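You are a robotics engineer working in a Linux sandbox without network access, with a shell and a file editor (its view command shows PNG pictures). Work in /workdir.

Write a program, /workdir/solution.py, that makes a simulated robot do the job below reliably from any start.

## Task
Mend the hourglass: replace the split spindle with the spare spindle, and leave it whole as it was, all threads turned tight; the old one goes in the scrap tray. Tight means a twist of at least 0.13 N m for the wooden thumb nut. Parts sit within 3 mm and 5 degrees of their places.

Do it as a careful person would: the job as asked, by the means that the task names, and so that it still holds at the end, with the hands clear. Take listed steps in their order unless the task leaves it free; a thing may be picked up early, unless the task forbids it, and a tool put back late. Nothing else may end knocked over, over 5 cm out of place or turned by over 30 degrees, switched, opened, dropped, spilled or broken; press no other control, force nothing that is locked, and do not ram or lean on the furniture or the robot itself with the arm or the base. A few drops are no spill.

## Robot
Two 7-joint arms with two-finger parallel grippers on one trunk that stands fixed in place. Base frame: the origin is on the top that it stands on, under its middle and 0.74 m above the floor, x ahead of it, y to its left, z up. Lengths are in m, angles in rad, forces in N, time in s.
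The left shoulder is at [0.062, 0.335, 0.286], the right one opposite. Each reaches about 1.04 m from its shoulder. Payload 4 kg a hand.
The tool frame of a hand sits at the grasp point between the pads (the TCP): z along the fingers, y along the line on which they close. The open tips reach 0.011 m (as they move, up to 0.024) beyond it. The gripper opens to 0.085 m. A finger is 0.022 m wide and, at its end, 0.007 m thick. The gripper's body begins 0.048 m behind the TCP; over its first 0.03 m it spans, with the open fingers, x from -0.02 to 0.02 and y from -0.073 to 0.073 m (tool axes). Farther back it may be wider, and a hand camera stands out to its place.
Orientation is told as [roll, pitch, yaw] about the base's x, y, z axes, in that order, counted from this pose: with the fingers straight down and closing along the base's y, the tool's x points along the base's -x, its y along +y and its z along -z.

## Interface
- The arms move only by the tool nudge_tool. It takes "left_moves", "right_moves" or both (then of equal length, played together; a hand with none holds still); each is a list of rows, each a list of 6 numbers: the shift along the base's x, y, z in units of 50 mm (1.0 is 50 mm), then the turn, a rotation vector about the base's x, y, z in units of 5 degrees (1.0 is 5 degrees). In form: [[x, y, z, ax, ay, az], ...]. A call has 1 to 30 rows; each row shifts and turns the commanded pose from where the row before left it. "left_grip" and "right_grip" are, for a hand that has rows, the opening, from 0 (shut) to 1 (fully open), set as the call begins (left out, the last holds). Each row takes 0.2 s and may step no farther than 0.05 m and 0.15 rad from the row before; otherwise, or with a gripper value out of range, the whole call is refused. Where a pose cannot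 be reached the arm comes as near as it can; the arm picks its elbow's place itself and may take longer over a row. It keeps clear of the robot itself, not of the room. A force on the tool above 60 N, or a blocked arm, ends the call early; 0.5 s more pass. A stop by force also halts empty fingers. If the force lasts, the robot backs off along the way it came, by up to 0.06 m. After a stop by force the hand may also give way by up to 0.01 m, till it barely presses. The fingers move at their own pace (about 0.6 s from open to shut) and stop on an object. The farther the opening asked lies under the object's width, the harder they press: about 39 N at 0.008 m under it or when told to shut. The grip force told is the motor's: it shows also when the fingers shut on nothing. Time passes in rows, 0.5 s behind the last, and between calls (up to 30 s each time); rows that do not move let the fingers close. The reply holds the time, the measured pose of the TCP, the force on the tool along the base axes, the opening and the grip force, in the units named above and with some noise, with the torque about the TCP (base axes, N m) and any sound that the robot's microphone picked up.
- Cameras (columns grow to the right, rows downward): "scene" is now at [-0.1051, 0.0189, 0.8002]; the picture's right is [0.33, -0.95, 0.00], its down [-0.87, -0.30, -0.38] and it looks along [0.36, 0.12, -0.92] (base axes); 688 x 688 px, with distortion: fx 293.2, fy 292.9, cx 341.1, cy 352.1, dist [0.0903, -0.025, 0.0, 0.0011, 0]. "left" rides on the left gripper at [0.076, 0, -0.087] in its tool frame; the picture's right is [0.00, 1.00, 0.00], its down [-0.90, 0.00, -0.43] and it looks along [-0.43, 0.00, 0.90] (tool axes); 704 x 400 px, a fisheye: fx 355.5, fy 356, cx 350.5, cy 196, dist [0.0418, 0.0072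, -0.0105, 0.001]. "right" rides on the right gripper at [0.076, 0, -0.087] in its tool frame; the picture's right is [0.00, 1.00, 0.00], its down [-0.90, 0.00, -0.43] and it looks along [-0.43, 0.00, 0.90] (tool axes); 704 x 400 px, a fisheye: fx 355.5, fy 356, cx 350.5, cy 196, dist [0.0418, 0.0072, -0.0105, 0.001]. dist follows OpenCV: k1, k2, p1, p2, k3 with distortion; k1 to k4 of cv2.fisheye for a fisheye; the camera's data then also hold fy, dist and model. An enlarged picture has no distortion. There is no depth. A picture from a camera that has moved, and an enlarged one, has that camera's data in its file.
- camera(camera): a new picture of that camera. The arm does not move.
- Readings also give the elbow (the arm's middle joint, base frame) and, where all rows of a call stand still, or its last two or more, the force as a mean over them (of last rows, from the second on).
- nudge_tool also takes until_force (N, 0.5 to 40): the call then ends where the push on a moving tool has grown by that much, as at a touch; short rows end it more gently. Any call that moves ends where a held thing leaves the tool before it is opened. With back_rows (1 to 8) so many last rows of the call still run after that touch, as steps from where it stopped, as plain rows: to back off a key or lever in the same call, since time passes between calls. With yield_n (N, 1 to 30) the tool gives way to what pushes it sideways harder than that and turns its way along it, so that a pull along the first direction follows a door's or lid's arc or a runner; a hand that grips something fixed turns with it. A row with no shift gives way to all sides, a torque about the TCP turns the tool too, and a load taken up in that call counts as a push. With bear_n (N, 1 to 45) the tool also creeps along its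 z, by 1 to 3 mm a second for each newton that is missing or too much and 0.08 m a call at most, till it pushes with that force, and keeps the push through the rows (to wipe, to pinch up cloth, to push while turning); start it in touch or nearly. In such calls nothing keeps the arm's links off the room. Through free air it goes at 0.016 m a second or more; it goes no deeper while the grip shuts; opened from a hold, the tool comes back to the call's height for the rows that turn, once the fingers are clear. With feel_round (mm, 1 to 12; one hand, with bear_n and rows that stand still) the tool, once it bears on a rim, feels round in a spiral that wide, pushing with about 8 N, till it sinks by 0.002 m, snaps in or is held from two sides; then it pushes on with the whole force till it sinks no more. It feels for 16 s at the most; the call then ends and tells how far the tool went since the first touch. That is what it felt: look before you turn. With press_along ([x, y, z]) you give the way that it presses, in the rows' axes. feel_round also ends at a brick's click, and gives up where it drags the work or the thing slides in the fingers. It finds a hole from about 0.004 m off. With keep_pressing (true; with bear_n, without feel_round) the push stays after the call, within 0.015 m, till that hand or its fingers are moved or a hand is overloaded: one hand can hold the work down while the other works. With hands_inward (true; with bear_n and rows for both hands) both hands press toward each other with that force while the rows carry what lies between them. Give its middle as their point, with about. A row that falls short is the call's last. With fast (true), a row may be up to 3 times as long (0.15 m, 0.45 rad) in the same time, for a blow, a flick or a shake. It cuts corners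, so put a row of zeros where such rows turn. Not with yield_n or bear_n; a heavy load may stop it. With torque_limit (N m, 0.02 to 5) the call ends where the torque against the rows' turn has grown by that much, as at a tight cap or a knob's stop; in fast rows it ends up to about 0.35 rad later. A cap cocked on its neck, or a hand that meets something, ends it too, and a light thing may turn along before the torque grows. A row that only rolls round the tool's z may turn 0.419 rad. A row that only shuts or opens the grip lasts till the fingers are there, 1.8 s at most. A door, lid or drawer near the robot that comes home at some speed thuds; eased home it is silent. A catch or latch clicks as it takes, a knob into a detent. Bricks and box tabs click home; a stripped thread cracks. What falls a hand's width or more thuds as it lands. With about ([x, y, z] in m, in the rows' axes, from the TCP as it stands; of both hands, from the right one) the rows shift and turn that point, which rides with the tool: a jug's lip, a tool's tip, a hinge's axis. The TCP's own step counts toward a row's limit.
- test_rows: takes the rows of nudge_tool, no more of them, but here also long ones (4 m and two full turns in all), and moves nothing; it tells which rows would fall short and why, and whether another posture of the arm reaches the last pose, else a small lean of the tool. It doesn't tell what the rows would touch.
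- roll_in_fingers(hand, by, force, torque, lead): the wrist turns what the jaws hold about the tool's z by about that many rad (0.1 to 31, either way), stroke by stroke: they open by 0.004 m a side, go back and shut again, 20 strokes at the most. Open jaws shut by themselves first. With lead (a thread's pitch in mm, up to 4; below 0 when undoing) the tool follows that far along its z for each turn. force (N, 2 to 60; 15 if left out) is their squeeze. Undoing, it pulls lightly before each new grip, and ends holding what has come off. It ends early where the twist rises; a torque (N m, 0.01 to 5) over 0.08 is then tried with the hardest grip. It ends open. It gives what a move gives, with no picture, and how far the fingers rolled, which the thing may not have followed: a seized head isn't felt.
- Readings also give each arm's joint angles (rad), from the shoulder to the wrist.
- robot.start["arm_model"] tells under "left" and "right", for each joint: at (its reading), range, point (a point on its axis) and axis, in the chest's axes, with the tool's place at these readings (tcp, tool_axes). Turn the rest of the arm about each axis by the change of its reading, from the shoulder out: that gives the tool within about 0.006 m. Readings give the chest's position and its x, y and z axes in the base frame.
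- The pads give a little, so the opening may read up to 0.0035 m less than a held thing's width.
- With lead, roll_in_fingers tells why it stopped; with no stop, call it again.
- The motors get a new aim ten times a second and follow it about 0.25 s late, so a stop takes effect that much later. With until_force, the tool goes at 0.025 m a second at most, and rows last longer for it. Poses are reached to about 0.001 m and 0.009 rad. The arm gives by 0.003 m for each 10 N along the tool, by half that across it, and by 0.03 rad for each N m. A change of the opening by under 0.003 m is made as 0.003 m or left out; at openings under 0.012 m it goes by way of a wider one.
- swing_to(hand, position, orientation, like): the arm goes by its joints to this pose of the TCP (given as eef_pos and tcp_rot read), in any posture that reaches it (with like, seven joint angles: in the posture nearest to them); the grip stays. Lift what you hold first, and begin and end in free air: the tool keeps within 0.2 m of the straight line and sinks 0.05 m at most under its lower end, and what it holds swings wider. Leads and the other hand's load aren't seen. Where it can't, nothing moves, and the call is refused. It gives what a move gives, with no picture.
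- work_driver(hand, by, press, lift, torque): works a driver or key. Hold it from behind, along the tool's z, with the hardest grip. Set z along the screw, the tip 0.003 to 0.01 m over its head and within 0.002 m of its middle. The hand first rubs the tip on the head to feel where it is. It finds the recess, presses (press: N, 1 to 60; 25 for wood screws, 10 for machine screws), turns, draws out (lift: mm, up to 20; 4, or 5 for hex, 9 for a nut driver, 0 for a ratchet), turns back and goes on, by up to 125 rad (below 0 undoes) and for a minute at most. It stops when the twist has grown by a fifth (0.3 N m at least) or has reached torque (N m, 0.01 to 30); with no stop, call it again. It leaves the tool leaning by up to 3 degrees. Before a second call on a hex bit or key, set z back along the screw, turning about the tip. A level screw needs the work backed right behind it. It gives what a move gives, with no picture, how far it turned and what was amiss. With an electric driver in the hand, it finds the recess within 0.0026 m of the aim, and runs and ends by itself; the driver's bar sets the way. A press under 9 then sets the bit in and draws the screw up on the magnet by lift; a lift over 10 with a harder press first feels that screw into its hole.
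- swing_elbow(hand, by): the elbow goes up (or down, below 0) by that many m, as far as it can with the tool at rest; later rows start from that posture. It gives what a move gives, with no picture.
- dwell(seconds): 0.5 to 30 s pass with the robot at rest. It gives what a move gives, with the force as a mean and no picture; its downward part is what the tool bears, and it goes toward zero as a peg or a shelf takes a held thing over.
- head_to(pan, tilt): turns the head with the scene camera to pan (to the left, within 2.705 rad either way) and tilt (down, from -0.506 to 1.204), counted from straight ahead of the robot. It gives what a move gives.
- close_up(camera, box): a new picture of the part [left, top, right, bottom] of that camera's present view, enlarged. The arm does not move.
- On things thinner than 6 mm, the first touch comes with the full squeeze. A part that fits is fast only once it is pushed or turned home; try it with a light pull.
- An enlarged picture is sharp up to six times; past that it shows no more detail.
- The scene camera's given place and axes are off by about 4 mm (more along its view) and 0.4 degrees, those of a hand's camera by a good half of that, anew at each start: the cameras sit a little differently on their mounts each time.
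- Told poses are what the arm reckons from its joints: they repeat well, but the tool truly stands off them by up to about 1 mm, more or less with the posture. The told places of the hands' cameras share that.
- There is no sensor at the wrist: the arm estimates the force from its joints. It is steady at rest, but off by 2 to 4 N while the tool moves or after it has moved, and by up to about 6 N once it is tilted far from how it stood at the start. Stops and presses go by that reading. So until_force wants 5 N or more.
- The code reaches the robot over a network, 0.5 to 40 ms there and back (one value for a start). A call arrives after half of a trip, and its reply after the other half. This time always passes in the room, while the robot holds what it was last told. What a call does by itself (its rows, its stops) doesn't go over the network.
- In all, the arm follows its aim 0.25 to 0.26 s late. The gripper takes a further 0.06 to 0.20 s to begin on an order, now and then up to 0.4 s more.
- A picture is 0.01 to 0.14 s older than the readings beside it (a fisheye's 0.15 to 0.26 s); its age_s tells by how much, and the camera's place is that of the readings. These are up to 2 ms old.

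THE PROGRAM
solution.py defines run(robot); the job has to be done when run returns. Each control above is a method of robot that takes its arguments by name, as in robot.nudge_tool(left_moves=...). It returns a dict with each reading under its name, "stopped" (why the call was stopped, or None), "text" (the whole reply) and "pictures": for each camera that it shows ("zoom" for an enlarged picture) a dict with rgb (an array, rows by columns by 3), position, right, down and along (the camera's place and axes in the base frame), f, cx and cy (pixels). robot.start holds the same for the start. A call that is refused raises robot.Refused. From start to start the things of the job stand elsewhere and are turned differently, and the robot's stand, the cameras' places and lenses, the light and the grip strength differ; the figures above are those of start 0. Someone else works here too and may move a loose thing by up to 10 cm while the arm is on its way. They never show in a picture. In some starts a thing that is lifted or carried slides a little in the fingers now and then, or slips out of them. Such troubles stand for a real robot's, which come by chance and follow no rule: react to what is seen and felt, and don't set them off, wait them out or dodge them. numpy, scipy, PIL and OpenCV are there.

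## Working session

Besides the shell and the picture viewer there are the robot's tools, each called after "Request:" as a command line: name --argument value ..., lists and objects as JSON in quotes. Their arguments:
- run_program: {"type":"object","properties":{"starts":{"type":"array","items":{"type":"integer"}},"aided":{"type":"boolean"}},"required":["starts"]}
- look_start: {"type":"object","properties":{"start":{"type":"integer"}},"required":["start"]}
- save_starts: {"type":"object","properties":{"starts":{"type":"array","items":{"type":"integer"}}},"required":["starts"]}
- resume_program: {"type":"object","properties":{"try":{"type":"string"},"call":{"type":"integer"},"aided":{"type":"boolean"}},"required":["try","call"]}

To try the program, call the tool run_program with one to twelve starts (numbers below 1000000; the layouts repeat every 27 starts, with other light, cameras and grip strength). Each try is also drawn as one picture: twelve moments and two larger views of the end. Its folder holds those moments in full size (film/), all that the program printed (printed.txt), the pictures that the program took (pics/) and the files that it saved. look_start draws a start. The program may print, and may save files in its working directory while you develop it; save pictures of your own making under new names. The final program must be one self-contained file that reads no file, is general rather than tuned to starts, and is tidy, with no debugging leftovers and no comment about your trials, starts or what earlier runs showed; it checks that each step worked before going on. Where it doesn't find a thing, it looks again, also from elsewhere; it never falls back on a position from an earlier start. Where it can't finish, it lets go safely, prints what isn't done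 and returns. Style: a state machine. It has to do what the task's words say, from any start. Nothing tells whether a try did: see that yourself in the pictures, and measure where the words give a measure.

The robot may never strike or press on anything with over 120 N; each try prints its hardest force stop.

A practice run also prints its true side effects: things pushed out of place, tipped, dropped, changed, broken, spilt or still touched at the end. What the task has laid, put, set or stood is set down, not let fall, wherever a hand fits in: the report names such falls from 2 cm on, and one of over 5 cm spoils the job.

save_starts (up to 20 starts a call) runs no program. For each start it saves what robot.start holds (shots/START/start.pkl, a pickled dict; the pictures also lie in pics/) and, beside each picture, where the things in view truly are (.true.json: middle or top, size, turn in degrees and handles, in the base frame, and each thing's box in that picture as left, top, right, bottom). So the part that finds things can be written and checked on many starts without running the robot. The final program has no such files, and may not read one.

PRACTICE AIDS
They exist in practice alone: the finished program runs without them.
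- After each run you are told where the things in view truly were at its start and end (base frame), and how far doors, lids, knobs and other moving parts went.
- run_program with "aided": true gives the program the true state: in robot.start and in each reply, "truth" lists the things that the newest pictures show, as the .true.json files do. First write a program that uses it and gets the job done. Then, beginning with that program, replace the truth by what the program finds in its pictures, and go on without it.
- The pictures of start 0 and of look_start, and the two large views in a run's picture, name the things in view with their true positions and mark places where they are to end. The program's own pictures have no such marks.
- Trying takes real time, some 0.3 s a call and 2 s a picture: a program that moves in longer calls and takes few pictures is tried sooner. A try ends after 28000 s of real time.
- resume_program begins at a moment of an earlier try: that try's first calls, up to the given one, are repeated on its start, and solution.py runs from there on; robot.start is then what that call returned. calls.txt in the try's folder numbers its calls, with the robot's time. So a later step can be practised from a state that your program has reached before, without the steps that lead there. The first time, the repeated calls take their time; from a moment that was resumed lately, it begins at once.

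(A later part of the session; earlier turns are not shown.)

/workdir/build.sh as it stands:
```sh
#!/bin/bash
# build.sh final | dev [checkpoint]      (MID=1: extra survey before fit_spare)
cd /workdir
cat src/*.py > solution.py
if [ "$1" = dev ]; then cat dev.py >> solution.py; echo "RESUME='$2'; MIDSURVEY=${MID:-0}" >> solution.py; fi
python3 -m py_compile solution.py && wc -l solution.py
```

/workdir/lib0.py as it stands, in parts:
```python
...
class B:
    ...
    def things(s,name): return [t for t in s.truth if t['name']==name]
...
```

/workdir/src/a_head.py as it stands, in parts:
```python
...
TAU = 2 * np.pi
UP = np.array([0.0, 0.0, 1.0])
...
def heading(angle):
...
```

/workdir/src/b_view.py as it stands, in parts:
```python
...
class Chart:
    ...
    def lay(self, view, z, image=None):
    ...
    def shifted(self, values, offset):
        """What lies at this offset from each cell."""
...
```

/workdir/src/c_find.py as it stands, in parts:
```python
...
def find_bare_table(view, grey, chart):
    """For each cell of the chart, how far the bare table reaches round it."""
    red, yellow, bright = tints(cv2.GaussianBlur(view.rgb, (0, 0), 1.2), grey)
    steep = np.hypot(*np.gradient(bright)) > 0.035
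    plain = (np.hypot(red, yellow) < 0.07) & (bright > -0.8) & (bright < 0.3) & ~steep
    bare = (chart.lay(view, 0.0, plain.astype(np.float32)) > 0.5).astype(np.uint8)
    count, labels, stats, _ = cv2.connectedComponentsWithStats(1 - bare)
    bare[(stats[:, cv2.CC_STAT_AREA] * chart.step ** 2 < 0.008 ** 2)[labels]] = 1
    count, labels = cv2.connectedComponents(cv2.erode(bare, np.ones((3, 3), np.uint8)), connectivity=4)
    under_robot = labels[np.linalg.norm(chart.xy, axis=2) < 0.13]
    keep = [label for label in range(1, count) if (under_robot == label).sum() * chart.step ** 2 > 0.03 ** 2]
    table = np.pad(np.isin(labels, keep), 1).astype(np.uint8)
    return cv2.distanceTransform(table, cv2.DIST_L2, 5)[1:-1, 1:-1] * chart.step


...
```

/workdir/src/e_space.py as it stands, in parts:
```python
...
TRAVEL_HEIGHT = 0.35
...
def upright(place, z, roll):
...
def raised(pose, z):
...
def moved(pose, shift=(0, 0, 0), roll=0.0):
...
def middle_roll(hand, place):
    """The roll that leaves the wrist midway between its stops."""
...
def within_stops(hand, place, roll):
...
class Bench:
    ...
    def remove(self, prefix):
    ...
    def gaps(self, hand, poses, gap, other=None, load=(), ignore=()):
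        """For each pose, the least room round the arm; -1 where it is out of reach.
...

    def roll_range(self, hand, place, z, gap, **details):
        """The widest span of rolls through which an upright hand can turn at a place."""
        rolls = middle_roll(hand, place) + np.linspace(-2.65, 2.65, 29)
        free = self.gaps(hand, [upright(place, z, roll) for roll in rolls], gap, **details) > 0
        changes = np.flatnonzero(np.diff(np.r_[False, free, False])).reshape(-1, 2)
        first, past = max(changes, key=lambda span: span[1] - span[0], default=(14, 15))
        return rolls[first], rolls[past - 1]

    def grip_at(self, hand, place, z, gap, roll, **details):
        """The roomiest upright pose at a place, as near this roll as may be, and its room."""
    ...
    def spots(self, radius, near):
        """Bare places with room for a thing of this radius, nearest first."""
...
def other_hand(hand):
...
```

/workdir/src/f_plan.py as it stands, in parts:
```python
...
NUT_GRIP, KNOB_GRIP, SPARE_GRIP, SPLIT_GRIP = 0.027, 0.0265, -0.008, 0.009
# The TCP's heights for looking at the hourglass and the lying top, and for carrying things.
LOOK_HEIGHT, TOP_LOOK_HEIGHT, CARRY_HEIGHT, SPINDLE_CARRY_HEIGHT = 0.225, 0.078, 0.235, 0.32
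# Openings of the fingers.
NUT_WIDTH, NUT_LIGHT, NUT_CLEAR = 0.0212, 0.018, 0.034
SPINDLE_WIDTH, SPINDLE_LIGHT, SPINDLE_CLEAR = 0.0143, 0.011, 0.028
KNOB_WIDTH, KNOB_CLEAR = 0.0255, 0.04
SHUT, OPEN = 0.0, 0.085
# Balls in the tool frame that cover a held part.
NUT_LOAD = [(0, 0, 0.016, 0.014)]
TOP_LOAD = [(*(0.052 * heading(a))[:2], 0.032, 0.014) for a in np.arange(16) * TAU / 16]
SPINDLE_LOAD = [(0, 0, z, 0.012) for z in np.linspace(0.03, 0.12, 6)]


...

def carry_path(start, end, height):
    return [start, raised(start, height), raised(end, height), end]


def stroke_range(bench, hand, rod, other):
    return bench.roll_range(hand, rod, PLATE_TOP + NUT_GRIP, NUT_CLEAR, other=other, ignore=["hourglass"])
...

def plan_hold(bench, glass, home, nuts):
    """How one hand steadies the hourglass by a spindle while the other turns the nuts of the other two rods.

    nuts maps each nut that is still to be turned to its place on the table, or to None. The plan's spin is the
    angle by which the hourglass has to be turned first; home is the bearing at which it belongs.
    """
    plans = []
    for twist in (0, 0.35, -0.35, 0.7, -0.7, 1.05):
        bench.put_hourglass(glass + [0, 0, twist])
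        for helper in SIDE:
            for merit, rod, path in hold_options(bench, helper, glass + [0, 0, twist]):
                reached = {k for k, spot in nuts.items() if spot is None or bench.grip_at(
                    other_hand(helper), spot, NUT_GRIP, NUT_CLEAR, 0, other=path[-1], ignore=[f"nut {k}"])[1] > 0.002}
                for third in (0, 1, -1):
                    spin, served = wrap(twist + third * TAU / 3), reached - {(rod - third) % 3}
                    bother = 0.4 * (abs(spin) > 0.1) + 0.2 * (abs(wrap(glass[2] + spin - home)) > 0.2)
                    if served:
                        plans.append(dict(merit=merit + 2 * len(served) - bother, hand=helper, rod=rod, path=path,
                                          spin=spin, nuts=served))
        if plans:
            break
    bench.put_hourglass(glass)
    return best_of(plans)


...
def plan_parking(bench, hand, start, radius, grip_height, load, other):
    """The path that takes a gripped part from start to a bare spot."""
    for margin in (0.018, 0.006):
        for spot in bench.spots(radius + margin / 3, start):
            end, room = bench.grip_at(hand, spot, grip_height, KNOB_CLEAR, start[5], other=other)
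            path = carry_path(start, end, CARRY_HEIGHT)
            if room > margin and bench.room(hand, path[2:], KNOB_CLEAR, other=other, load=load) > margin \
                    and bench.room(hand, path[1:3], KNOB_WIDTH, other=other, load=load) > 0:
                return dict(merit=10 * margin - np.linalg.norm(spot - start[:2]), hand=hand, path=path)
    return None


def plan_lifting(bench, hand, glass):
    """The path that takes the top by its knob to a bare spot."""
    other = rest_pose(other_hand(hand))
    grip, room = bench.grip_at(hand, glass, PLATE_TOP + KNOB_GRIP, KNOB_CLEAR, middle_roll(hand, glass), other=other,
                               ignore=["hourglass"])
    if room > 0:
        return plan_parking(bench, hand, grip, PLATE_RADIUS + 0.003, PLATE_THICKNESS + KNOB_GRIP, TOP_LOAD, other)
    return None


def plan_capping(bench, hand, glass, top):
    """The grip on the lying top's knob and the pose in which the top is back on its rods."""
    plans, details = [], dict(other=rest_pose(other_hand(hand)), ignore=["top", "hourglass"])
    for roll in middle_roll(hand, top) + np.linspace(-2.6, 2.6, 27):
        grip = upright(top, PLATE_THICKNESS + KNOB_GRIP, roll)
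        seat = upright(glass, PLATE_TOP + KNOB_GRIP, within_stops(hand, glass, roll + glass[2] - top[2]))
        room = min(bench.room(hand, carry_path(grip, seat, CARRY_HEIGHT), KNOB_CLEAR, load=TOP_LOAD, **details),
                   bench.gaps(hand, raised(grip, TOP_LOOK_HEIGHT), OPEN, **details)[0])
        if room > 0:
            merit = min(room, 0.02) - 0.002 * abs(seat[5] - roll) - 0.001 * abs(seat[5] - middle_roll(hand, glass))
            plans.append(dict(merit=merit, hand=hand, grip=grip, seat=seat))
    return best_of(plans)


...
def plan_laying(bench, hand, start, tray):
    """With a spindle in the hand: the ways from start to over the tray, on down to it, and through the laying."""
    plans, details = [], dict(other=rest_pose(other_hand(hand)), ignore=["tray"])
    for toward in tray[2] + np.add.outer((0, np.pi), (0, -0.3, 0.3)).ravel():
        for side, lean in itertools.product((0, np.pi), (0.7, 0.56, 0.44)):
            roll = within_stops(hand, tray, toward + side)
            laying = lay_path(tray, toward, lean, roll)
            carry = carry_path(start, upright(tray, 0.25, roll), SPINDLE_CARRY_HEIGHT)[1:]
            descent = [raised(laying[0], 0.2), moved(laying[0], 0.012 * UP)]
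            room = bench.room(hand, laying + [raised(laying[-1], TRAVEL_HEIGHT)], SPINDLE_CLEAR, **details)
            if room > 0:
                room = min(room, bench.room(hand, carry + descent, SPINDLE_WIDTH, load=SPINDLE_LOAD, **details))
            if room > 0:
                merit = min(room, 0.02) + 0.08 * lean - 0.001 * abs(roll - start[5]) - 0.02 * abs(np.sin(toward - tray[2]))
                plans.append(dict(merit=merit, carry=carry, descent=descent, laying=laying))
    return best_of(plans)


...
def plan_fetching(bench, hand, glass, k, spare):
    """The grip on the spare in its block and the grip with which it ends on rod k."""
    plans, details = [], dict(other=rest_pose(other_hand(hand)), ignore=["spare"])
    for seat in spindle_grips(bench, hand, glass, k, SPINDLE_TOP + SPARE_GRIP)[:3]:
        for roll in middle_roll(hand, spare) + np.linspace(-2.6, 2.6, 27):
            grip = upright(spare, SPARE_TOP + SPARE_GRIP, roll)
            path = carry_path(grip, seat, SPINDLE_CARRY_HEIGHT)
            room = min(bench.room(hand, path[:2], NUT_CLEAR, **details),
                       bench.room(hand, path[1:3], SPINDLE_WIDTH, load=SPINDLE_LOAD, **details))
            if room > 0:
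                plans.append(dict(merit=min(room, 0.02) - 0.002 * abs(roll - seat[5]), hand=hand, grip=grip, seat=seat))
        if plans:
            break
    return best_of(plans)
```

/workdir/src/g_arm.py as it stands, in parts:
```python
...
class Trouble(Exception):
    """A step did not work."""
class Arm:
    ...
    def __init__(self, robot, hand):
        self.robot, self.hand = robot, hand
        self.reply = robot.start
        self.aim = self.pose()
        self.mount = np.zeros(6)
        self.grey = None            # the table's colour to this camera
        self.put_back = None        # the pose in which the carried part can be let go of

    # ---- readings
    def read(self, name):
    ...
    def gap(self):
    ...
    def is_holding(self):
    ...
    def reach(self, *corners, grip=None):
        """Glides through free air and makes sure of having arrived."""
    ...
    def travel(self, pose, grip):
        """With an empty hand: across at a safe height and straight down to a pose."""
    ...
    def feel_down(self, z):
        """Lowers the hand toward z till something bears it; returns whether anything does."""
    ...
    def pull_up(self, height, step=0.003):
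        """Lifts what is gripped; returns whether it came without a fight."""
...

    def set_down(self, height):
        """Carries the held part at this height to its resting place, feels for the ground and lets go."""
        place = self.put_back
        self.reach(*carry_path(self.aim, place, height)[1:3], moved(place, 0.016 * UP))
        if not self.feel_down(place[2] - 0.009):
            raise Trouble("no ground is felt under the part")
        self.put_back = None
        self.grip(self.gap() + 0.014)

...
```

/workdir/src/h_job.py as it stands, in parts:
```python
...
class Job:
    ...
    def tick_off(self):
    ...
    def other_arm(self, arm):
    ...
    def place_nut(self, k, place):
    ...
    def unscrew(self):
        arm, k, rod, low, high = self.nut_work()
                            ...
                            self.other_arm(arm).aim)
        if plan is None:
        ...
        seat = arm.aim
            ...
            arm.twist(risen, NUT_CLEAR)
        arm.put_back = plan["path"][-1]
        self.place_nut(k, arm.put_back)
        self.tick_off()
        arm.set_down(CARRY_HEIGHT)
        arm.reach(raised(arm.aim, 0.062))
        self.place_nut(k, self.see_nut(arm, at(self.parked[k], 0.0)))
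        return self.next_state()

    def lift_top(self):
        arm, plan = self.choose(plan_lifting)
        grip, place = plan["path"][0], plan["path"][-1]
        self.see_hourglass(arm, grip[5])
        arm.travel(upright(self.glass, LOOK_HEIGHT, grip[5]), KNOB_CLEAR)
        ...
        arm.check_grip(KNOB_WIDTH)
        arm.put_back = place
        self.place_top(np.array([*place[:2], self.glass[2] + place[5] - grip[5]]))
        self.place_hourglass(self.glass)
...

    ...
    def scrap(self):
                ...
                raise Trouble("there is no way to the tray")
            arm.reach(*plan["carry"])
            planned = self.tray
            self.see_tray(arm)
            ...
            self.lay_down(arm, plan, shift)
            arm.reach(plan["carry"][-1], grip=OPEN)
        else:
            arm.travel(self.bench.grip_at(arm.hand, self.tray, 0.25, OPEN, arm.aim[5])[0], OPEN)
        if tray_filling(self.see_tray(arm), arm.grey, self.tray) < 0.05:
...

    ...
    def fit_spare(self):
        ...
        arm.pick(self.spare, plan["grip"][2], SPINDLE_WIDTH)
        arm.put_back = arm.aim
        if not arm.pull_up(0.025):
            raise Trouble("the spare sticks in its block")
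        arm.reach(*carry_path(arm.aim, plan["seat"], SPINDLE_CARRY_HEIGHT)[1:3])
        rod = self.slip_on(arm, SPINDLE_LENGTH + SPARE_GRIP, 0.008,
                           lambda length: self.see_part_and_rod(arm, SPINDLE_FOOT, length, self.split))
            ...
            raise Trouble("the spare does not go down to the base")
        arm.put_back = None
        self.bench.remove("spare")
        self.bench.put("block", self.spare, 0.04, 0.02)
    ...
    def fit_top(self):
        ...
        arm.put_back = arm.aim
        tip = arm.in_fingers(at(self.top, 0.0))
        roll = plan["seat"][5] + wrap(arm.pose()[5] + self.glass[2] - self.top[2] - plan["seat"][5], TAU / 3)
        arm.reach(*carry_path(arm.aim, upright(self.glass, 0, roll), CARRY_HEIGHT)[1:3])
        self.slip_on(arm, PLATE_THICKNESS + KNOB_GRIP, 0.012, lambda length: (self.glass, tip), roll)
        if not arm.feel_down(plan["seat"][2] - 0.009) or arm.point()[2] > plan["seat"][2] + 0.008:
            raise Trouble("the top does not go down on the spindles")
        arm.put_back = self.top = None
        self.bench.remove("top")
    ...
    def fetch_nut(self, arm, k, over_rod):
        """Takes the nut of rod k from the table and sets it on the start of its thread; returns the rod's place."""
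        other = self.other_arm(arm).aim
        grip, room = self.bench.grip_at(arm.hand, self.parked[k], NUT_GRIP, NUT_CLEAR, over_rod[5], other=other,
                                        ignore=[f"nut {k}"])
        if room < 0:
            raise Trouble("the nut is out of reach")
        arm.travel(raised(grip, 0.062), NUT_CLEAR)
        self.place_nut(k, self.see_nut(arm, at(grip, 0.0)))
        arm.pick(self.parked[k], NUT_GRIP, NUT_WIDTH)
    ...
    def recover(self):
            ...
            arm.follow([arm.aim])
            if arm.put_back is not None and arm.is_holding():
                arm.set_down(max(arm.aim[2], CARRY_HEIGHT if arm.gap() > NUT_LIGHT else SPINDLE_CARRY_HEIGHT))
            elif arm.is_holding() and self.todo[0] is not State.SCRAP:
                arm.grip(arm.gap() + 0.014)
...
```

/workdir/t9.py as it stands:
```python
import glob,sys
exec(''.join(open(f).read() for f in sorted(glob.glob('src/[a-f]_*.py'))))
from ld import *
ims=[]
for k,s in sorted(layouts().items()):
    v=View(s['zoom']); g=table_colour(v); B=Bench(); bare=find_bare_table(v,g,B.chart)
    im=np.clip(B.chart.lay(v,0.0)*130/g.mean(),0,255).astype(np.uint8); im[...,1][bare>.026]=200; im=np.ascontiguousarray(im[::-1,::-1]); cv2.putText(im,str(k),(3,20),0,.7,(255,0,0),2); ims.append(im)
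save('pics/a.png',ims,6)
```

View /workdir/pics/a.png

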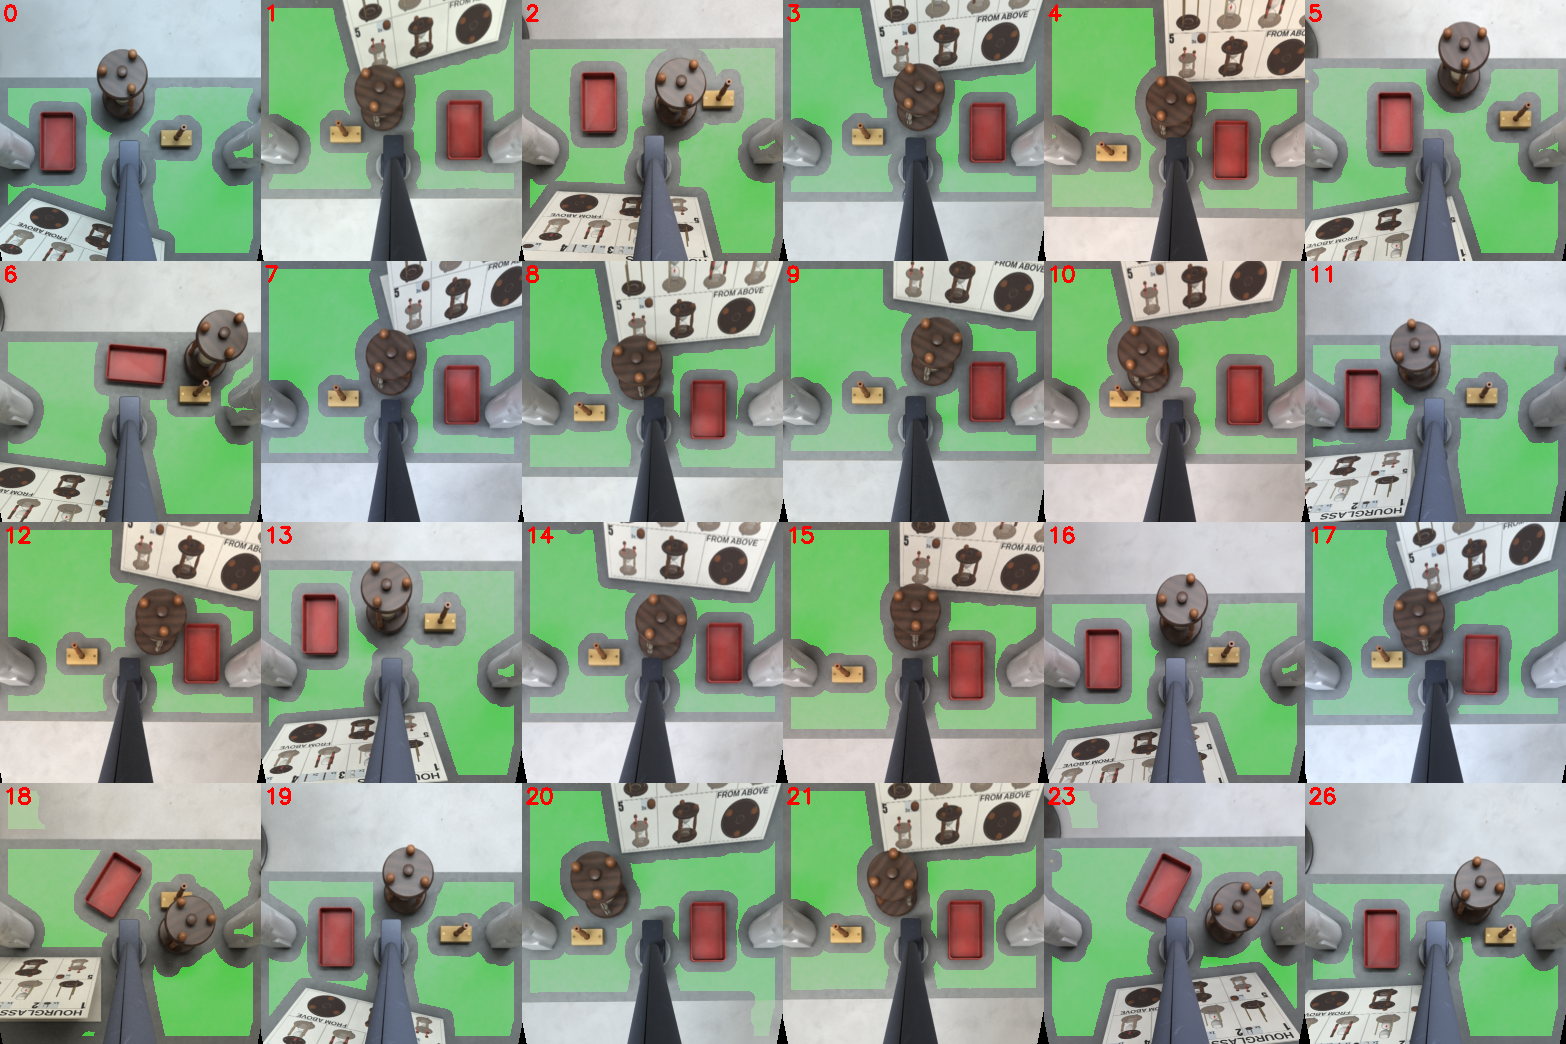

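```bash
cd /workdir; python3 - <<'E'
def edit(f,*pairs):
    s=open(f).read()
    for a,b in pairs:
        assert s.count(a)==1,(f,s.count(a),a)
        s=s.replace(a,b)
    open(f,'w').write(s)
edit('src/c_find.py',('''    count, labels = cv2.connectedComponents(cv2.erode(bare''','''    level = chart.lay(view, 0.0, bright)
    rise = chart.shifted(level, (0.006, 0)) - chart.shifted(level, (-0.006, 0))
    bare[abs(np.median(rise, axis=1)) > 0.06] = 0
    count, labels = cv2.connectedComponents(cv2.erode(bare'''))
edit('src/e_space.py',('''    def roll_range(self''','''    def route(self, hand, start, end, height, gap, **details):
        """Poses at this height that lead from over start to over end, straight or round the post; None if none do."""
        start, end = raised(start, height), raised(end, height)
        rolls = ((start[5] + end[5]) / 2, within_stops(hand, (0.15, 0), 0.0))
        for detour in [[]] + [[upright((x, 0), height, roll)] for x in (0.13, 0.2) for roll in rolls]:
            if self.room(hand, [start, *detour, end], gap, **details) > 0:
                return [start, *detour, end]
        return None

    def roll_range(self'''))
edit('src/f_plan.py',('''def carry_path(start, end, height):
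    return [start, raised(start, height), raised(end, height), end]


''',''),
('''NUT_LOAD = [(0, 0, 0.016, 0.014)]
TOP_LOAD = [(*(0.052 * heading(a))[:2], 0.032, 0.014) for a in np.arange(16) * TAU / 16]
SPINDLE_LOAD = [(0, 0, z, 0.012) for z in np.linspace(0.03, 0.12, 6)]
''','''NUT_LOAD = [(0, 0, 0.016, 0.014)]
TOP_LOAD = [(*(0.052 * heading(a))[:2], 0.032, 0.014) for a in np.arange(16) * TAU / 16]
SPINDLE_LOAD = [(0, 0, z, 0.012) for z in np.linspace(0.03, 0.12, 6)]
'''),
('''    """The path that takes a gripped part from start to a bare spot."""
''','''    """A bare spot to which a gripped part can be taken from start, as the pose in which it is let go of."""
'''),
('''            path = carry_path(start, end, CARRY_HEIGHT)
            if room > margin and bench.room(hand, path[2:], KNOB_CLEAR, other=other, load=load) > margin \\
                    and bench.room(hand, path[1:3], KNOB_WIDTH, other=other, load=load) > 0:
                return dict(merit=10 * margin - np.linalg.norm(spot - start[:2]), hand=hand, path=path)
''','''            if room > margin and bench.room(hand, [raised(end, CARRY_HEIGHT), end], KNOB_CLEAR, **details) > margin:
                route = bench.route(hand, start, end, CARRY_HEIGHT, KNOB_WIDTH, **details)
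                if route:
                    return dict(merit=10 * margin - np.linalg.norm(spot - start[:2]), hand=hand, grip=start,
                                route=route, end=end)
'''),
('''    for margin in (0.018, 0.006):
''','''    details = dict(other=other, load=load)
    for margin in (0.018, 0.006):
'''),
('''    """The path that takes the top by its knob to a bare spot."""''','''    """The grip on the top's knob and the way to a bare spot."""'''),
('''        room = min(bench.room(hand, carry_path(grip, seat, CARRY_HEIGHT), KNOB_CLEAR, load=TOP_LOAD, **details),
                   bench.gaps(hand, raised(grip, TOP_LOOK_HEIGHT), OPEN, **details)[0])
        if room > 0:
            merit = min(room, 0.02) - 0.002 * abs(seat[5] - roll) - 0.001 * abs(seat[5] - middle_roll(hand, glass))
            plans.append(dict(merit=merit, hand=hand, grip=grip, seat=seat))
''','''        room = min(bench.room(hand, [raised(grip, CARRY_HEIGHT), grip], KNOB_CLEAR, load=TOP_LOAD, **details),
                   bench.gaps(hand, [raised(grip, TOP_LOOK_HEIGHT), seat], OPEN, **details).min())
        route = room > 0 and bench.route(hand, grip, seat, CARRY_HEIGHT, KNOB_WIDTH, load=TOP_LOAD, **details)
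        if route:
            merit = min(room, 0.02) - 0.002 * abs(seat[5] - roll) - 0.001 * abs(seat[5] - middle_roll(hand, glass))
            plans.append(dict(merit=merit, hand=hand, grip=grip, route=route, seat=seat))
'''),
('''            carry = carry_path(start, upright(tray, 0.25, roll), SPINDLE_CARRY_HEIGHT)[1:]
            descent = [raised(laying[0], 0.2), moved(laying[0], 0.012 * UP)]
            room = bench.room(hand, laying + [raised(laying[-1], TRAVEL_HEIGHT)], SPINDLE_CLEAR, **details)
            if room > 0:
                room = min(room, bench.room(hand, carry + descent, SPINDLE_WIDTH, load=SPINDLE_LOAD, **details))
            if room > 0:
                merit = min(room, 0.02) + 0.08 * lean - 0.001 * abs(roll - start[5]) - 0.02 * abs(np.sin(toward - tray[2]))
                plans.append(dict(merit=merit, carry=carry, descent=descent, laying=laying))
''','''            descent = [upright(tray, TRAY_LOOK_HEIGHT, roll), raised(laying[0], 0.2), moved(laying[0], 0.012 * UP)]
            room = min(bench.room(hand, laying + [raised(laying[-1], 0.16), descent[0]], SPINDLE_CLEAR, **details),
                       bench.room(hand, descent, SPINDLE_WIDTH, load=SPINDLE_LOAD, **details))
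            route = room > 0 and bench.route(hand, start, descent[0], SPINDLE_CARRY_HEIGHT, SPINDLE_WIDTH,
                                             load=SPINDLE_LOAD, **details)
            if route:
                merit = min(room, 0.02) + 0.08 * lean - 0.001 * abs(roll - start[5]) - 0.02 * abs(np.sin(toward - tray[2]))
                plans.append(dict(merit=merit, route=route, descent=descent, laying=laying))
'''),
('''            path = carry_path(grip, seat, SPINDLE_CARRY_HEIGHT)
            room = min(bench.room(hand, path[:2], NUT_CLEAR, **details),
                       bench.room(hand, path[1:3], SPINDLE_WIDTH, load=SPINDLE_LOAD, **details))
            if room > 0:
                plans.append(dict(merit=min(room, 0.02) - 0.002 * abs(roll - seat[5]), hand=hand, grip=grip, seat=seat))
''','''            room = bench.room(hand, [raised(grip, SPINDLE_CARRY_HEIGHT), grip], NUT_CLEAR, **details)
            route = room > 0 and bench.route(hand, grip, seat, SPINDLE_CARRY_HEIGHT, SPINDLE_WIDTH, load=SPINDLE_LOAD,
                                             **details)
            if route:
                merit = min(room, 0.02) - 0.002 * abs(roll - seat[5])
                plans.append(dict(merit=merit, hand=hand, grip=grip, route=route, seat=seat))
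'''),
('''# The TCP's heights for looking at the hourglass and the lying top, and for carrying things.
LOOK_HEIGHT, TOP_LOOK_HEIGHT, CARRY_HEIGHT, SPINDLE_CARRY_HEIGHT = 0.225, 0.078, 0.235, 0.32
''','''# The TCP's heights for looking at the hourglass, a nut or the top on the table and the tray, and for carrying.
LOOK_HEIGHT, NUT_LOOK_HEIGHT, TOP_LOOK_HEIGHT, TRAY_LOOK_HEIGHT = 0.225, 0.062, 0.078, 0.25
CARRY_HEIGHT, SPINDLE_CARRY_HEIGHT = 0.235, 0.32
'''),
('''                reached = {k for k, spot in nuts.items() if spot is None or bench.grip_at(
                    other_hand(helper), spot, NUT_GRIP, NUT_CLEAR, 0, other=path[-1], ignore=[f"nut {k}"])[1] > 0.002}
''','''                reached = nuts_in_reach(bench, other_hand(helper), nuts, path[-1])
'''),
('''def plan_hold(''','''def nuts_in_reach(bench, hand, nuts, other):
    """Those of the nuts that a hand can take from their places on the table, or can find such places for."""
    poses = [upright(spot, NUT_GRIP, middle_roll(hand, spot) + roll)
             for spot in bench.spots(0.026, other)[::11] for roll in (-1.6, 0, 1.6)]
    roomy = None in map(type, nuts.values()) and (bench.gaps(hand, poses, KNOB_CLEAR, other=other) > 0.006).sum() > 5
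    return {k for k, spot in nuts.items() if (roomy if spot is None else bench.grip_at(
        hand, spot, NUT_GRIP, NUT_CLEAR, 0, other=other, ignore=[f"nut {k}"])[1] > 0.002)}


def plan_hold('''),
('''None in map(type, nuts.values()) and''','''any(spot is None for spot in nuts.values()) \\
        and'''))
edit('src/g_arm.py',('''        self.put_back = None        # the pose in which the carried part can be let go of
''','''        self.way_back = None        # the poses that take the carried part to where it can be let go of
'''),
('''    def set_down(self, height):
        """Carries the held part at this height to its resting place, feels for the ground and lets go."""
        place = self.put_back
        self.reach(*carry_path(self.aim, place, height)[1:3], moved(place, 0.016 * UP))
        if not self.feel_down(place[2] - 0.009):
            raise Trouble("no ground is felt under the part")
        self.put_back = None
''','''    def carry(self, route):
        """Lifts a part from where it rests and takes it along a route."""
        self.way_back = [*route[-2:0:-1], raised(self.aim, route[0][2]), self.aim]
        if not self.pull_up(0.02):
            raise Trouble("the part sticks")
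        self.reach(raised(self.aim, route[0][2]), *route[1:])

    def set_down(self):
        """Takes the held part to its resting place, feels for the ground and lets go."""
        *route, place = self.way_back
        self.reach(raised(self.aim, max(self.aim[2], route[0][2])), *route, moved(place, 0.016 * UP))
        self.way_back = [raised(place, place[2] + 0.016), place]
        if not self.feel_down(place[2] - 0.009):
            raise Trouble("no ground is felt under the part")
        self.way_back = None
'''))
edit('src/h_job.py',
('''        arm.put_back = plan["path"][-1]
        self.place_nut(k, arm.put_back)
        self.tick_off()
        arm.set_down(CARRY_HEIGHT)
        arm.reach(raised(arm.aim, 0.062))
''','''        arm.way_back = [*plan["route"][1:], plan["end"]]
        self.place_nut(k, plan["end"])
        self.tick_off()
        arm.set_down()
        arm.reach(raised(arm.aim, NUT_LOOK_HEIGHT))
'''),
('''        grip, place = plan["path"][0], plan["path"][-1]
''','''        grip, place = plan["grip"], plan["end"]
'''),
('''        arm.put_back = place
''','''        arm.way_back = [*plan["route"][1:], place]
'''),
('''        arm.set_down(CARRY_HEIGHT)
        arm.reach(raised(arm.aim, TOP''','''        arm.set_down()
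        arm.reach(raised(arm.aim, TOP'''),
('''            arm.reach(*plan["carry"])
            planned''','''            arm.reach(*plan["route"], plan["descent"][0])
            planned'''),
('''arm.reach(plan["carry"][-1], grip=OPEN)''','''arm.reach(plan["descent"][0], grip=OPEN)'''),
('''self.tray, 0.25, OPEN''','''self.tray, TRAY_LOOK_HEIGHT, OPEN'''),
('''        arm.put_back = arm.aim
        if not arm.pull_up(0.025):
            raise Trouble("the spare sticks in its block")
        arm.reach(*carry_path(arm.aim, plan["seat"], SPINDLE_CARRY_HEIGHT)[1:3])
''','''        arm.carry(plan["route"])
'''),
('''        arm.put_back = None
        self.bench.remove("spare")''','''        arm.way_back = None
        self.bench.remove("spare")'''),
('''        arm.put_back = arm.aim
        tip = arm''','''        tip = arm'''),
('''        arm.reach(*carry_path(arm.aim, upright(self.glass, 0, roll), CARRY_HEIGHT)[1:3])
''','''        arm.carry([*plan["route"][:-1], upright(self.glass, CARRY_HEIGHT, roll)])
'''),
('''arm.put_back = self.top = None''','''arm.way_back = self.top = None'''),
('''        other = self.other_arm(arm).aim
        grip, room = self.bench.grip_at(arm.hand, self.parked[k], NUT_GRIP, NUT_CLEAR, over_rod[5], other=other,
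                                        ignore=[f"nut {k}"])
        if room < 0:
            raise Trouble("the nut is out of reach")
        arm.travel(raised(grip, 0.062), NUT_CLEAR)
''','''        details = dict(other=self.other_arm(arm).aim, ignore=[f"nut {k}"])
        grip, room = self.bench.grip_at(arm.hand, self.parked[k], NUT_GRIP, NUT_CLEAR, over_rod[5], **details)
        route = self.bench.route(arm.hand, grip, over_rod, CARRY_HEIGHT, NUT_WIDTH, load=NUT_LOAD, **details)
        if room < 0 or route is None:
            raise Trouble("the nut is out of reach")
        arm.travel(raised(grip, NUT_LOOK_HEIGHT), NUT_CLEAR)
'''),
('''        arm.put_back = arm.aim
        arm.reach(*carry_path(arm.aim, over_rod, CARRY_HEIGHT)[1:3])
''','''        arm.carry(route)
'''),
('''        arm.put_back = None
        self.bench.remove(f"nut''','''        arm.way_back = None
        self.bench.remove(f"nut'''),
('''            if arm.put_back is not None and arm.is_holding():
                arm.set_down(max(arm.aim[2], CARRY_HEIGHT if arm.gap() > NUT_LIGHT else SPINDLE_CARRY_HEIGHT))
''','''            if arm.way_back and arm.is_holding():
                arm.set_down()
'''),
('''            arm.put_back = None
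            if np''','''            arm.way_back = None
            if np'''),
('''                        arm.reach(*plan["carry"])
''','''                        arm.reach(*plan["route"])
'''))
E
grep -n "put_back\|carry_path\|\"path\"" src/*.py | cut -c1-140; python3 t9.py; ./build.sh dev; export OMP_NUM_THREADS=1 OPENBLAS_NUM_THREADS=1; (for k in 23 18 6 3; do echo $k; done | xargs -P2 -I{} sh -c 'timeout 200 python3 mock.py {} 2>&1 | grep -v "is mended\|^end" | uniq | tail -4 | cut -c1-330')
```

```text
src/h_job.py:304:        helper.swing(plan["path"][0])
src/h_job.py:305:        helper.reach(plan["path"][1], grip=SPINDLE_CLEAR)
src/h_job.py:308:        plan["path"] = [moved(pose, rod_places(self.glass, 0)[plan["rod"]] - rod) for pose in plan["path"]]
src/h_job.py:309:        helper.reach(plan["path"][2])
src/h_job.py:311:        if helper.glide(plan["path"][3], step=0.005, force=8):
src/h_job.py:318:        helper, path = self.arms[self.hold["hand"]], self.hold["path"]
1821 solution.py
18 [Hr m1.4 spin0 02] [Hr m0.8 spin120 1] [Hr m1.2 spin0 1] liftl-0.200 liftr-0.002 pulll0.076 pullr0.076 fetcl0.020 fetc:- capp:- cappr0.020 [Hr m1.2 spin0 12] [Hr m1.0 spin-120 0] [Hr m1.4 spin0 0] 17s
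23 [Hl m1.7 spin0 12] [Hl m0.9 spin120 0] [Hl m1.3 spin0 0] liftl-0.165 liftr-0.164 pulll0.075 pullr0.075 fetcl0.019 fetc:- capp:- cappr0.020 [Hl m1.6 spin0 01] [Hl m1.4 spin-120 2] [Hl m1.8 spin0 2] 37s
6 [Hr m1.6 spin0 12] [Hr m1.0 spin120 0] [Hr m1.4 spin0 0] lift:- liftr-0.149 pulll0.067 pullr0.076 fetcl0.018 fetc:- capp:- cappr0.020 [Hr m1.4 spin0 01] [Hr m1.2 spin-120 2] [Hr m1.6 spin0 2] 24s
3 [Hl m0.4 spin40 01] [Hl m0.8 spin0 01] [Hl m0.4 spin120 2] [Hl m0.8 spin0 2] liftl-0.035 liftr0.001 pulll0.074 pull:- fetc:- fetcr0.020 capp:- cappr0.020 [Hl m0.8 spin0 02] [Hl m0.4 spin120 1] [Hl m0.8 spin0 1] 15s
```

View /workdir/pics/a.png

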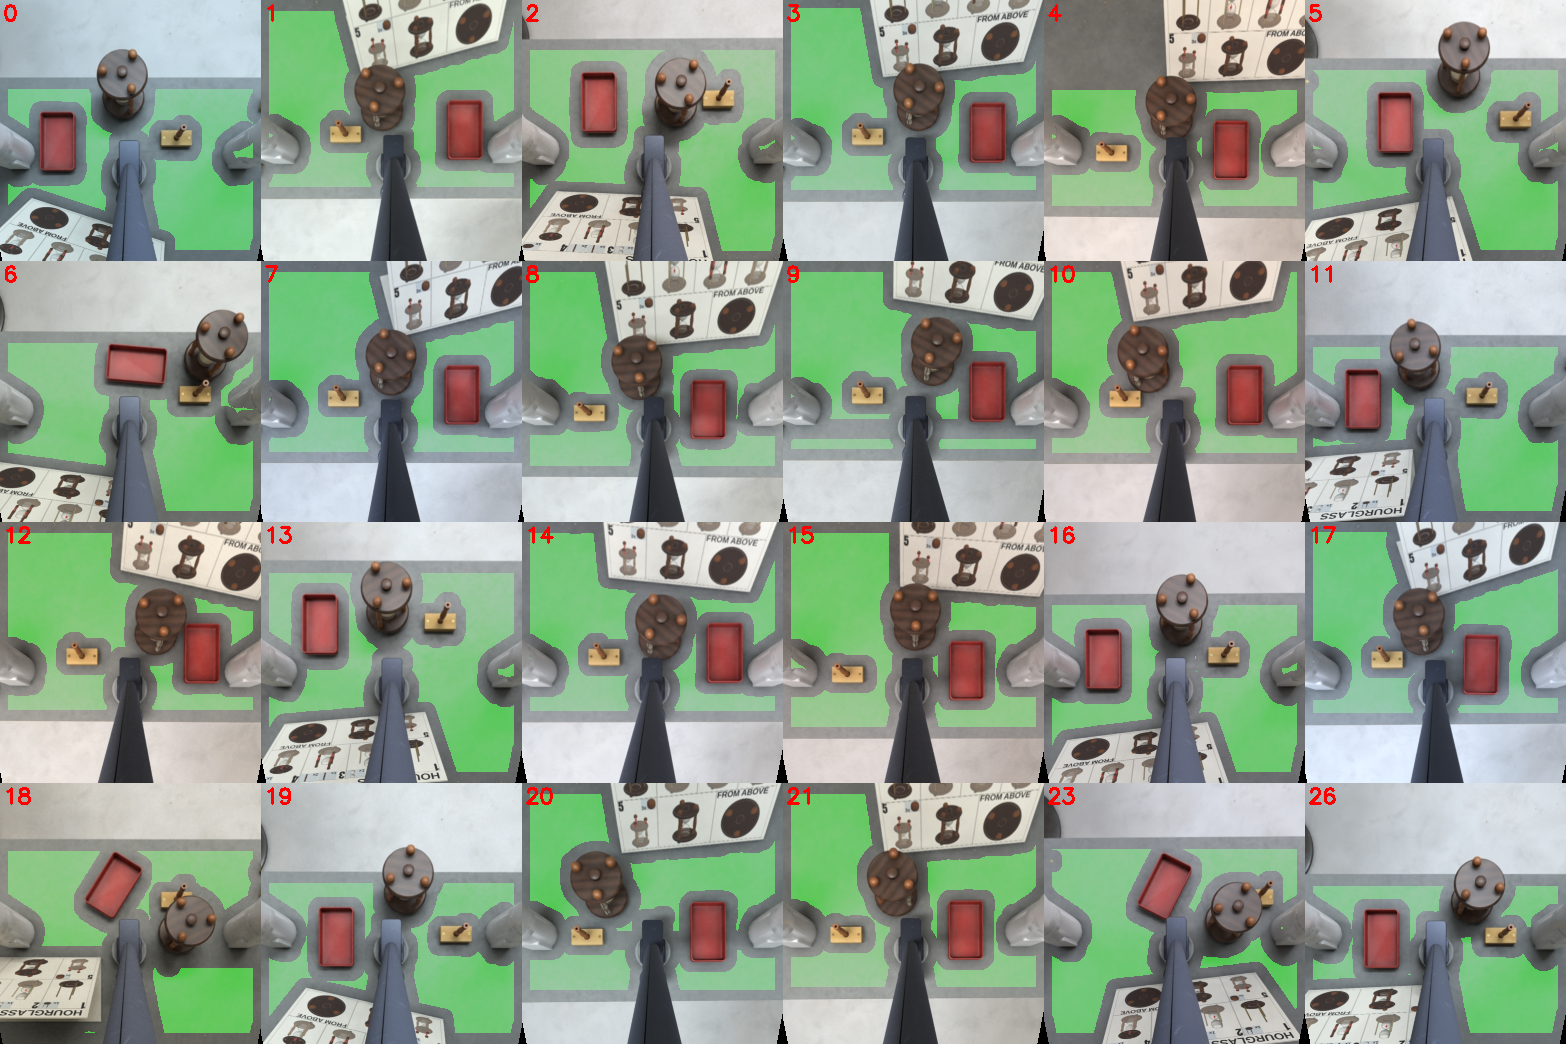

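```bash
cd /workdir; ls; ls src; wc -l src/*; cat build.sh; grep -n "0.06" src/c_find.py; cat t9.py
```

```text
__pycache__
build.sh
dbg.py
dev.py
k.py
ld.py
lg.sh
lib0.py
mock.py
mont.py
mounts.pkl
nuts.py
pics
runs
sh.py
shots
solution.py
src
src_v1
start0
survey.py
t.py
t1.py
t2.py
t3.py
t4.py
t5.py
t6.py
t7.py
t8.py
t9.py
v1.py
v2.py
v3.py
v4.py
v5.py
v6.py
v7.py
a_head.py
b_view.py
c_find.py
d_fit.py
e_space.py
f_plan.py
g_arm.py
h_job.py
   49 src/a_head.py
  101 src/b_view.py
  145 src/c_find.py
  166 src/d_fit.py
  231 src/e_space.py
  205 src/f_plan.py
  204 src/g_arm.py
  620 src/h_job.py
 1721 total
#!/bin/bash
# build.sh final | dev [checkpoint]      (MID=1: extra survey before fit_spare)
cd /workdir
cat src/*.py > solution.py
if [ "$1" = dev ]; then cat dev.py >> solution.py; echo "RESUME='$2'; MIDSURVEY=${MID:-0}" >> solution.py; fi
python3 -m py_compile solution.py && wc -l solution.py
103:    bare[abs(np.median(rise, axis=1)) > 0.06] = 0
import glob,sys
exec(''.join(open(f).read() for f in sorted(glob.glob('src/[a-f]_*.py'))))
from ld import *
ims=[]
for k,s in sorted(layouts().items()):
    v=View(s['zoom']); g=table_colour(v); B=Bench(); bare=find_bare_table(v,g,B.chart)
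    im=np.clip(B.chart.lay(v,0.0)*130/g.mean(),0,255).astype(np.uint8); im[...,1][bare>.026]=200; im=np.ascontiguousarray(im[::-1,::-1]); cv2.putText(im,str(k),(3,20),0,.7,(255,0,0),2); ims.append(im)
save('pics/a.png',ims,6)
```

```bash
cd /workdir; cat src/a_head.py src/b_*.py
```

```text
import enum
import itertools

import cv2
import numpy as np
from scipy.spatial.transform import Rotation

TAU = 2 * np.pi
UP = np.array([0.0, 0.0, 1.0])
SIDE = {"left": 1, "right": -1}

# The sizes of the things, and heights over the table (m).
ROD_CIRCLE = 0.047
ROD_TOP = 0.171
PLATE_RADIUS = 0.0622
PLATE_TOP = 0.162
PLATE_THICKNESS = 0.015
NUT_MIDDLE = 0.173
SPINDLE_TOP = 0.147
SPARE_TOP = 0.128
TRAY_SIZE = (0.17, 0.10, 0.03)
SPINDLE_LENGTH = 0.12
THREAD_PITCH = 0.0008
THREAD_TURNS = 6.2


def wrap(angle, period=TAU):
    return (angle + period / 2) % period - period / 2


def heading(angle):
    return np.array([np.cos(angle), np.sin(angle), 0.0])


def bearing(vector):
    return np.arctan2(vector[1], vector[0])


def at(place, z):
    return np.array([place[0], place[1], z])


def turn(vector):
    return Rotation.from_rotvec(vector).as_matrix()


def rod_places(pose, z):
    """The three rods of an hourglass whose pose is (x, y, bearing of the first rod)."""
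    return [at(pose, z) + ROD_CIRCLE * heading(pose[2] + k * TAU / 3) for k in range(3)]


# ---------------------------------------------------------------- pictures

class View:
    """An enlarged, undistorted picture with its camera. mount corrects the camera's told place."""

    def __init__(self, picture, mount=np.zeros(6)):
        self.rgb = cv2.GaussianBlur(picture["rgb"].astype(np.float32), (0, 0), 1.0)
        self.told_place = np.array(picture["position"], float)
        self.told_axes = Rotation.from_matrix(
            np.array([picture["right"], picture["down"], picture["along"]], float).T).as_matrix()
        self.focal = picture["f"]
        self.centre = np.array([picture["cx"], picture["cy"]])
        self.correct(mount)

    def correct(self, mount):
        self.place = self.told_place + self.told_axes @ mount[:3]
        self.axes = self.told_axes @ turn(mount[3:])

    def project(self, points):
        local = (np.asarray(points) - self.place) @ self.axes
        return self.centre + self.focal * local[..., :2] / np.maximum(local[..., 2:], 1e-3)

    def on_level(self, pixels, z):
        """Where the rays through these pixels meet the level z."""
        flat = (np.asarray(pixels, float) - self.centre) / self.focal
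        rays = np.concatenate([flat, np.ones_like(flat[..., :1])], -1) @ self.axes.T
        return self.place + rays * (z - self.place[2]) / np.minimum(rays[..., 2:], -1e-3)

    def shows(self, pixels):
        height, width = self.rgb.shape[:2]
        return ((pixels > 1) & (pixels < [width - 2, height - 2])).all(-1)

    def sample(self, pixels, image=None):
        pixels = np.asarray(pixels, np.float32)
        return cv2.remap(self.rgb if image is None else image, pixels[..., 0], pixels[..., 1],
                         cv2.INTER_LINEAR, borderMode=cv2.BORDER_REPLICATE)


class Chart:
    """A square grid in the base frame, onto which a picture is laid at a chosen level."""

    def __init__(self, middle, half, step):
        self.step = step
        self.origin = np.array(middle[:2]) - half
        ticks = np.arange(int(2 * half / step) + 1) * step
        self.xy = self.origin + np.stack(np.meshgrid(ticks, ticks, indexing="ij"), -1)

    def lay(self, view, z, image=None):
        pixels = view.project(np.dstack([self.xy, np.full(self.xy.shape[:2], z)]))
        return view.sample(pixels, image) * (view.shows(pixels) if np.ndim(image) == 2
                                             else view.shows(pixels)[..., None])

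    def mean(self, values, radius, inner=0.0):
        """The mean of values over a disc or ring round each cell."""
        reach = int(radius / self.step) + 1
        distance = np.hypot(*np.mgrid[-reach:reach + 1, -reach:reach + 1]) * self.step
        kernel = ((distance <= radius) & (distance >= inner)).astype(np.float32)
        return cv2.filter2D(values.astype(np.float32), -1, kernel / kernel.sum())

    def shifted(self, values, offset):
        """What lies at this offset from each cell."""
        move = np.float32([[1, 0, -offset[1] / self.step], [0, 1, -offset[0] / self.step]])
        return cv2.warpAffine(values, move, values.shape[::-1])

    def peak(self, values):
        cell = np.unravel_index(np.argmax(values), values.shape)
        return self.xy[cell], cell


def tints(rgb, grey):
    """Red over green, green over blue and brightness, as logarithms, against the table's colour."""
    level = np.log((rgb + 6) / (grey + 6))
    return level[..., 0] - level[..., 1], level[..., 1] - level[..., 2], level[..., 1]


def ramp(values, low, high):
    return np.clip((values - low) / (high - low), 0, 1).astype(np.float32)


def cherry(rgb, grey):
    """How much each pixel looks like the orange wood of the nuts and the sound spindles."""
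    red, yellow, _ = tints(rgb, grey)
    return ramp(red, 0.15, 0.4) * ramp(yellow, 0.15, 0.45)


def brass(rgb, grey):
    red, yellow, _ = tints(rgb, grey)
    return ramp(yellow - red, 0.3, 0.6) * ramp(yellow, 0.4, 0.7)


def table_colour(view, middle=(0.08, 0.0), half=0.22):
    """The commonest colour on the table's level round a place."""
    colours = Chart(middle, half, 0.006).lay(view, 0.0).reshape(-1, 3)
    colours = colours[colours.min(1) > 20]
    levels = np.log(colours)
    features = np.column_stack([levels[:, 0] - levels[:, 1], levels[:, 1] - levels[:, 2], levels[:, 1] / 4])
    probes = features[::max(1, len(features) // 200)]
    near = np.linalg.norm(features[None] - probes[:, None], axis=2) < 0.05
    return np.median(colours[near[np.argmax(near.sum(1))]], axis=0)
```

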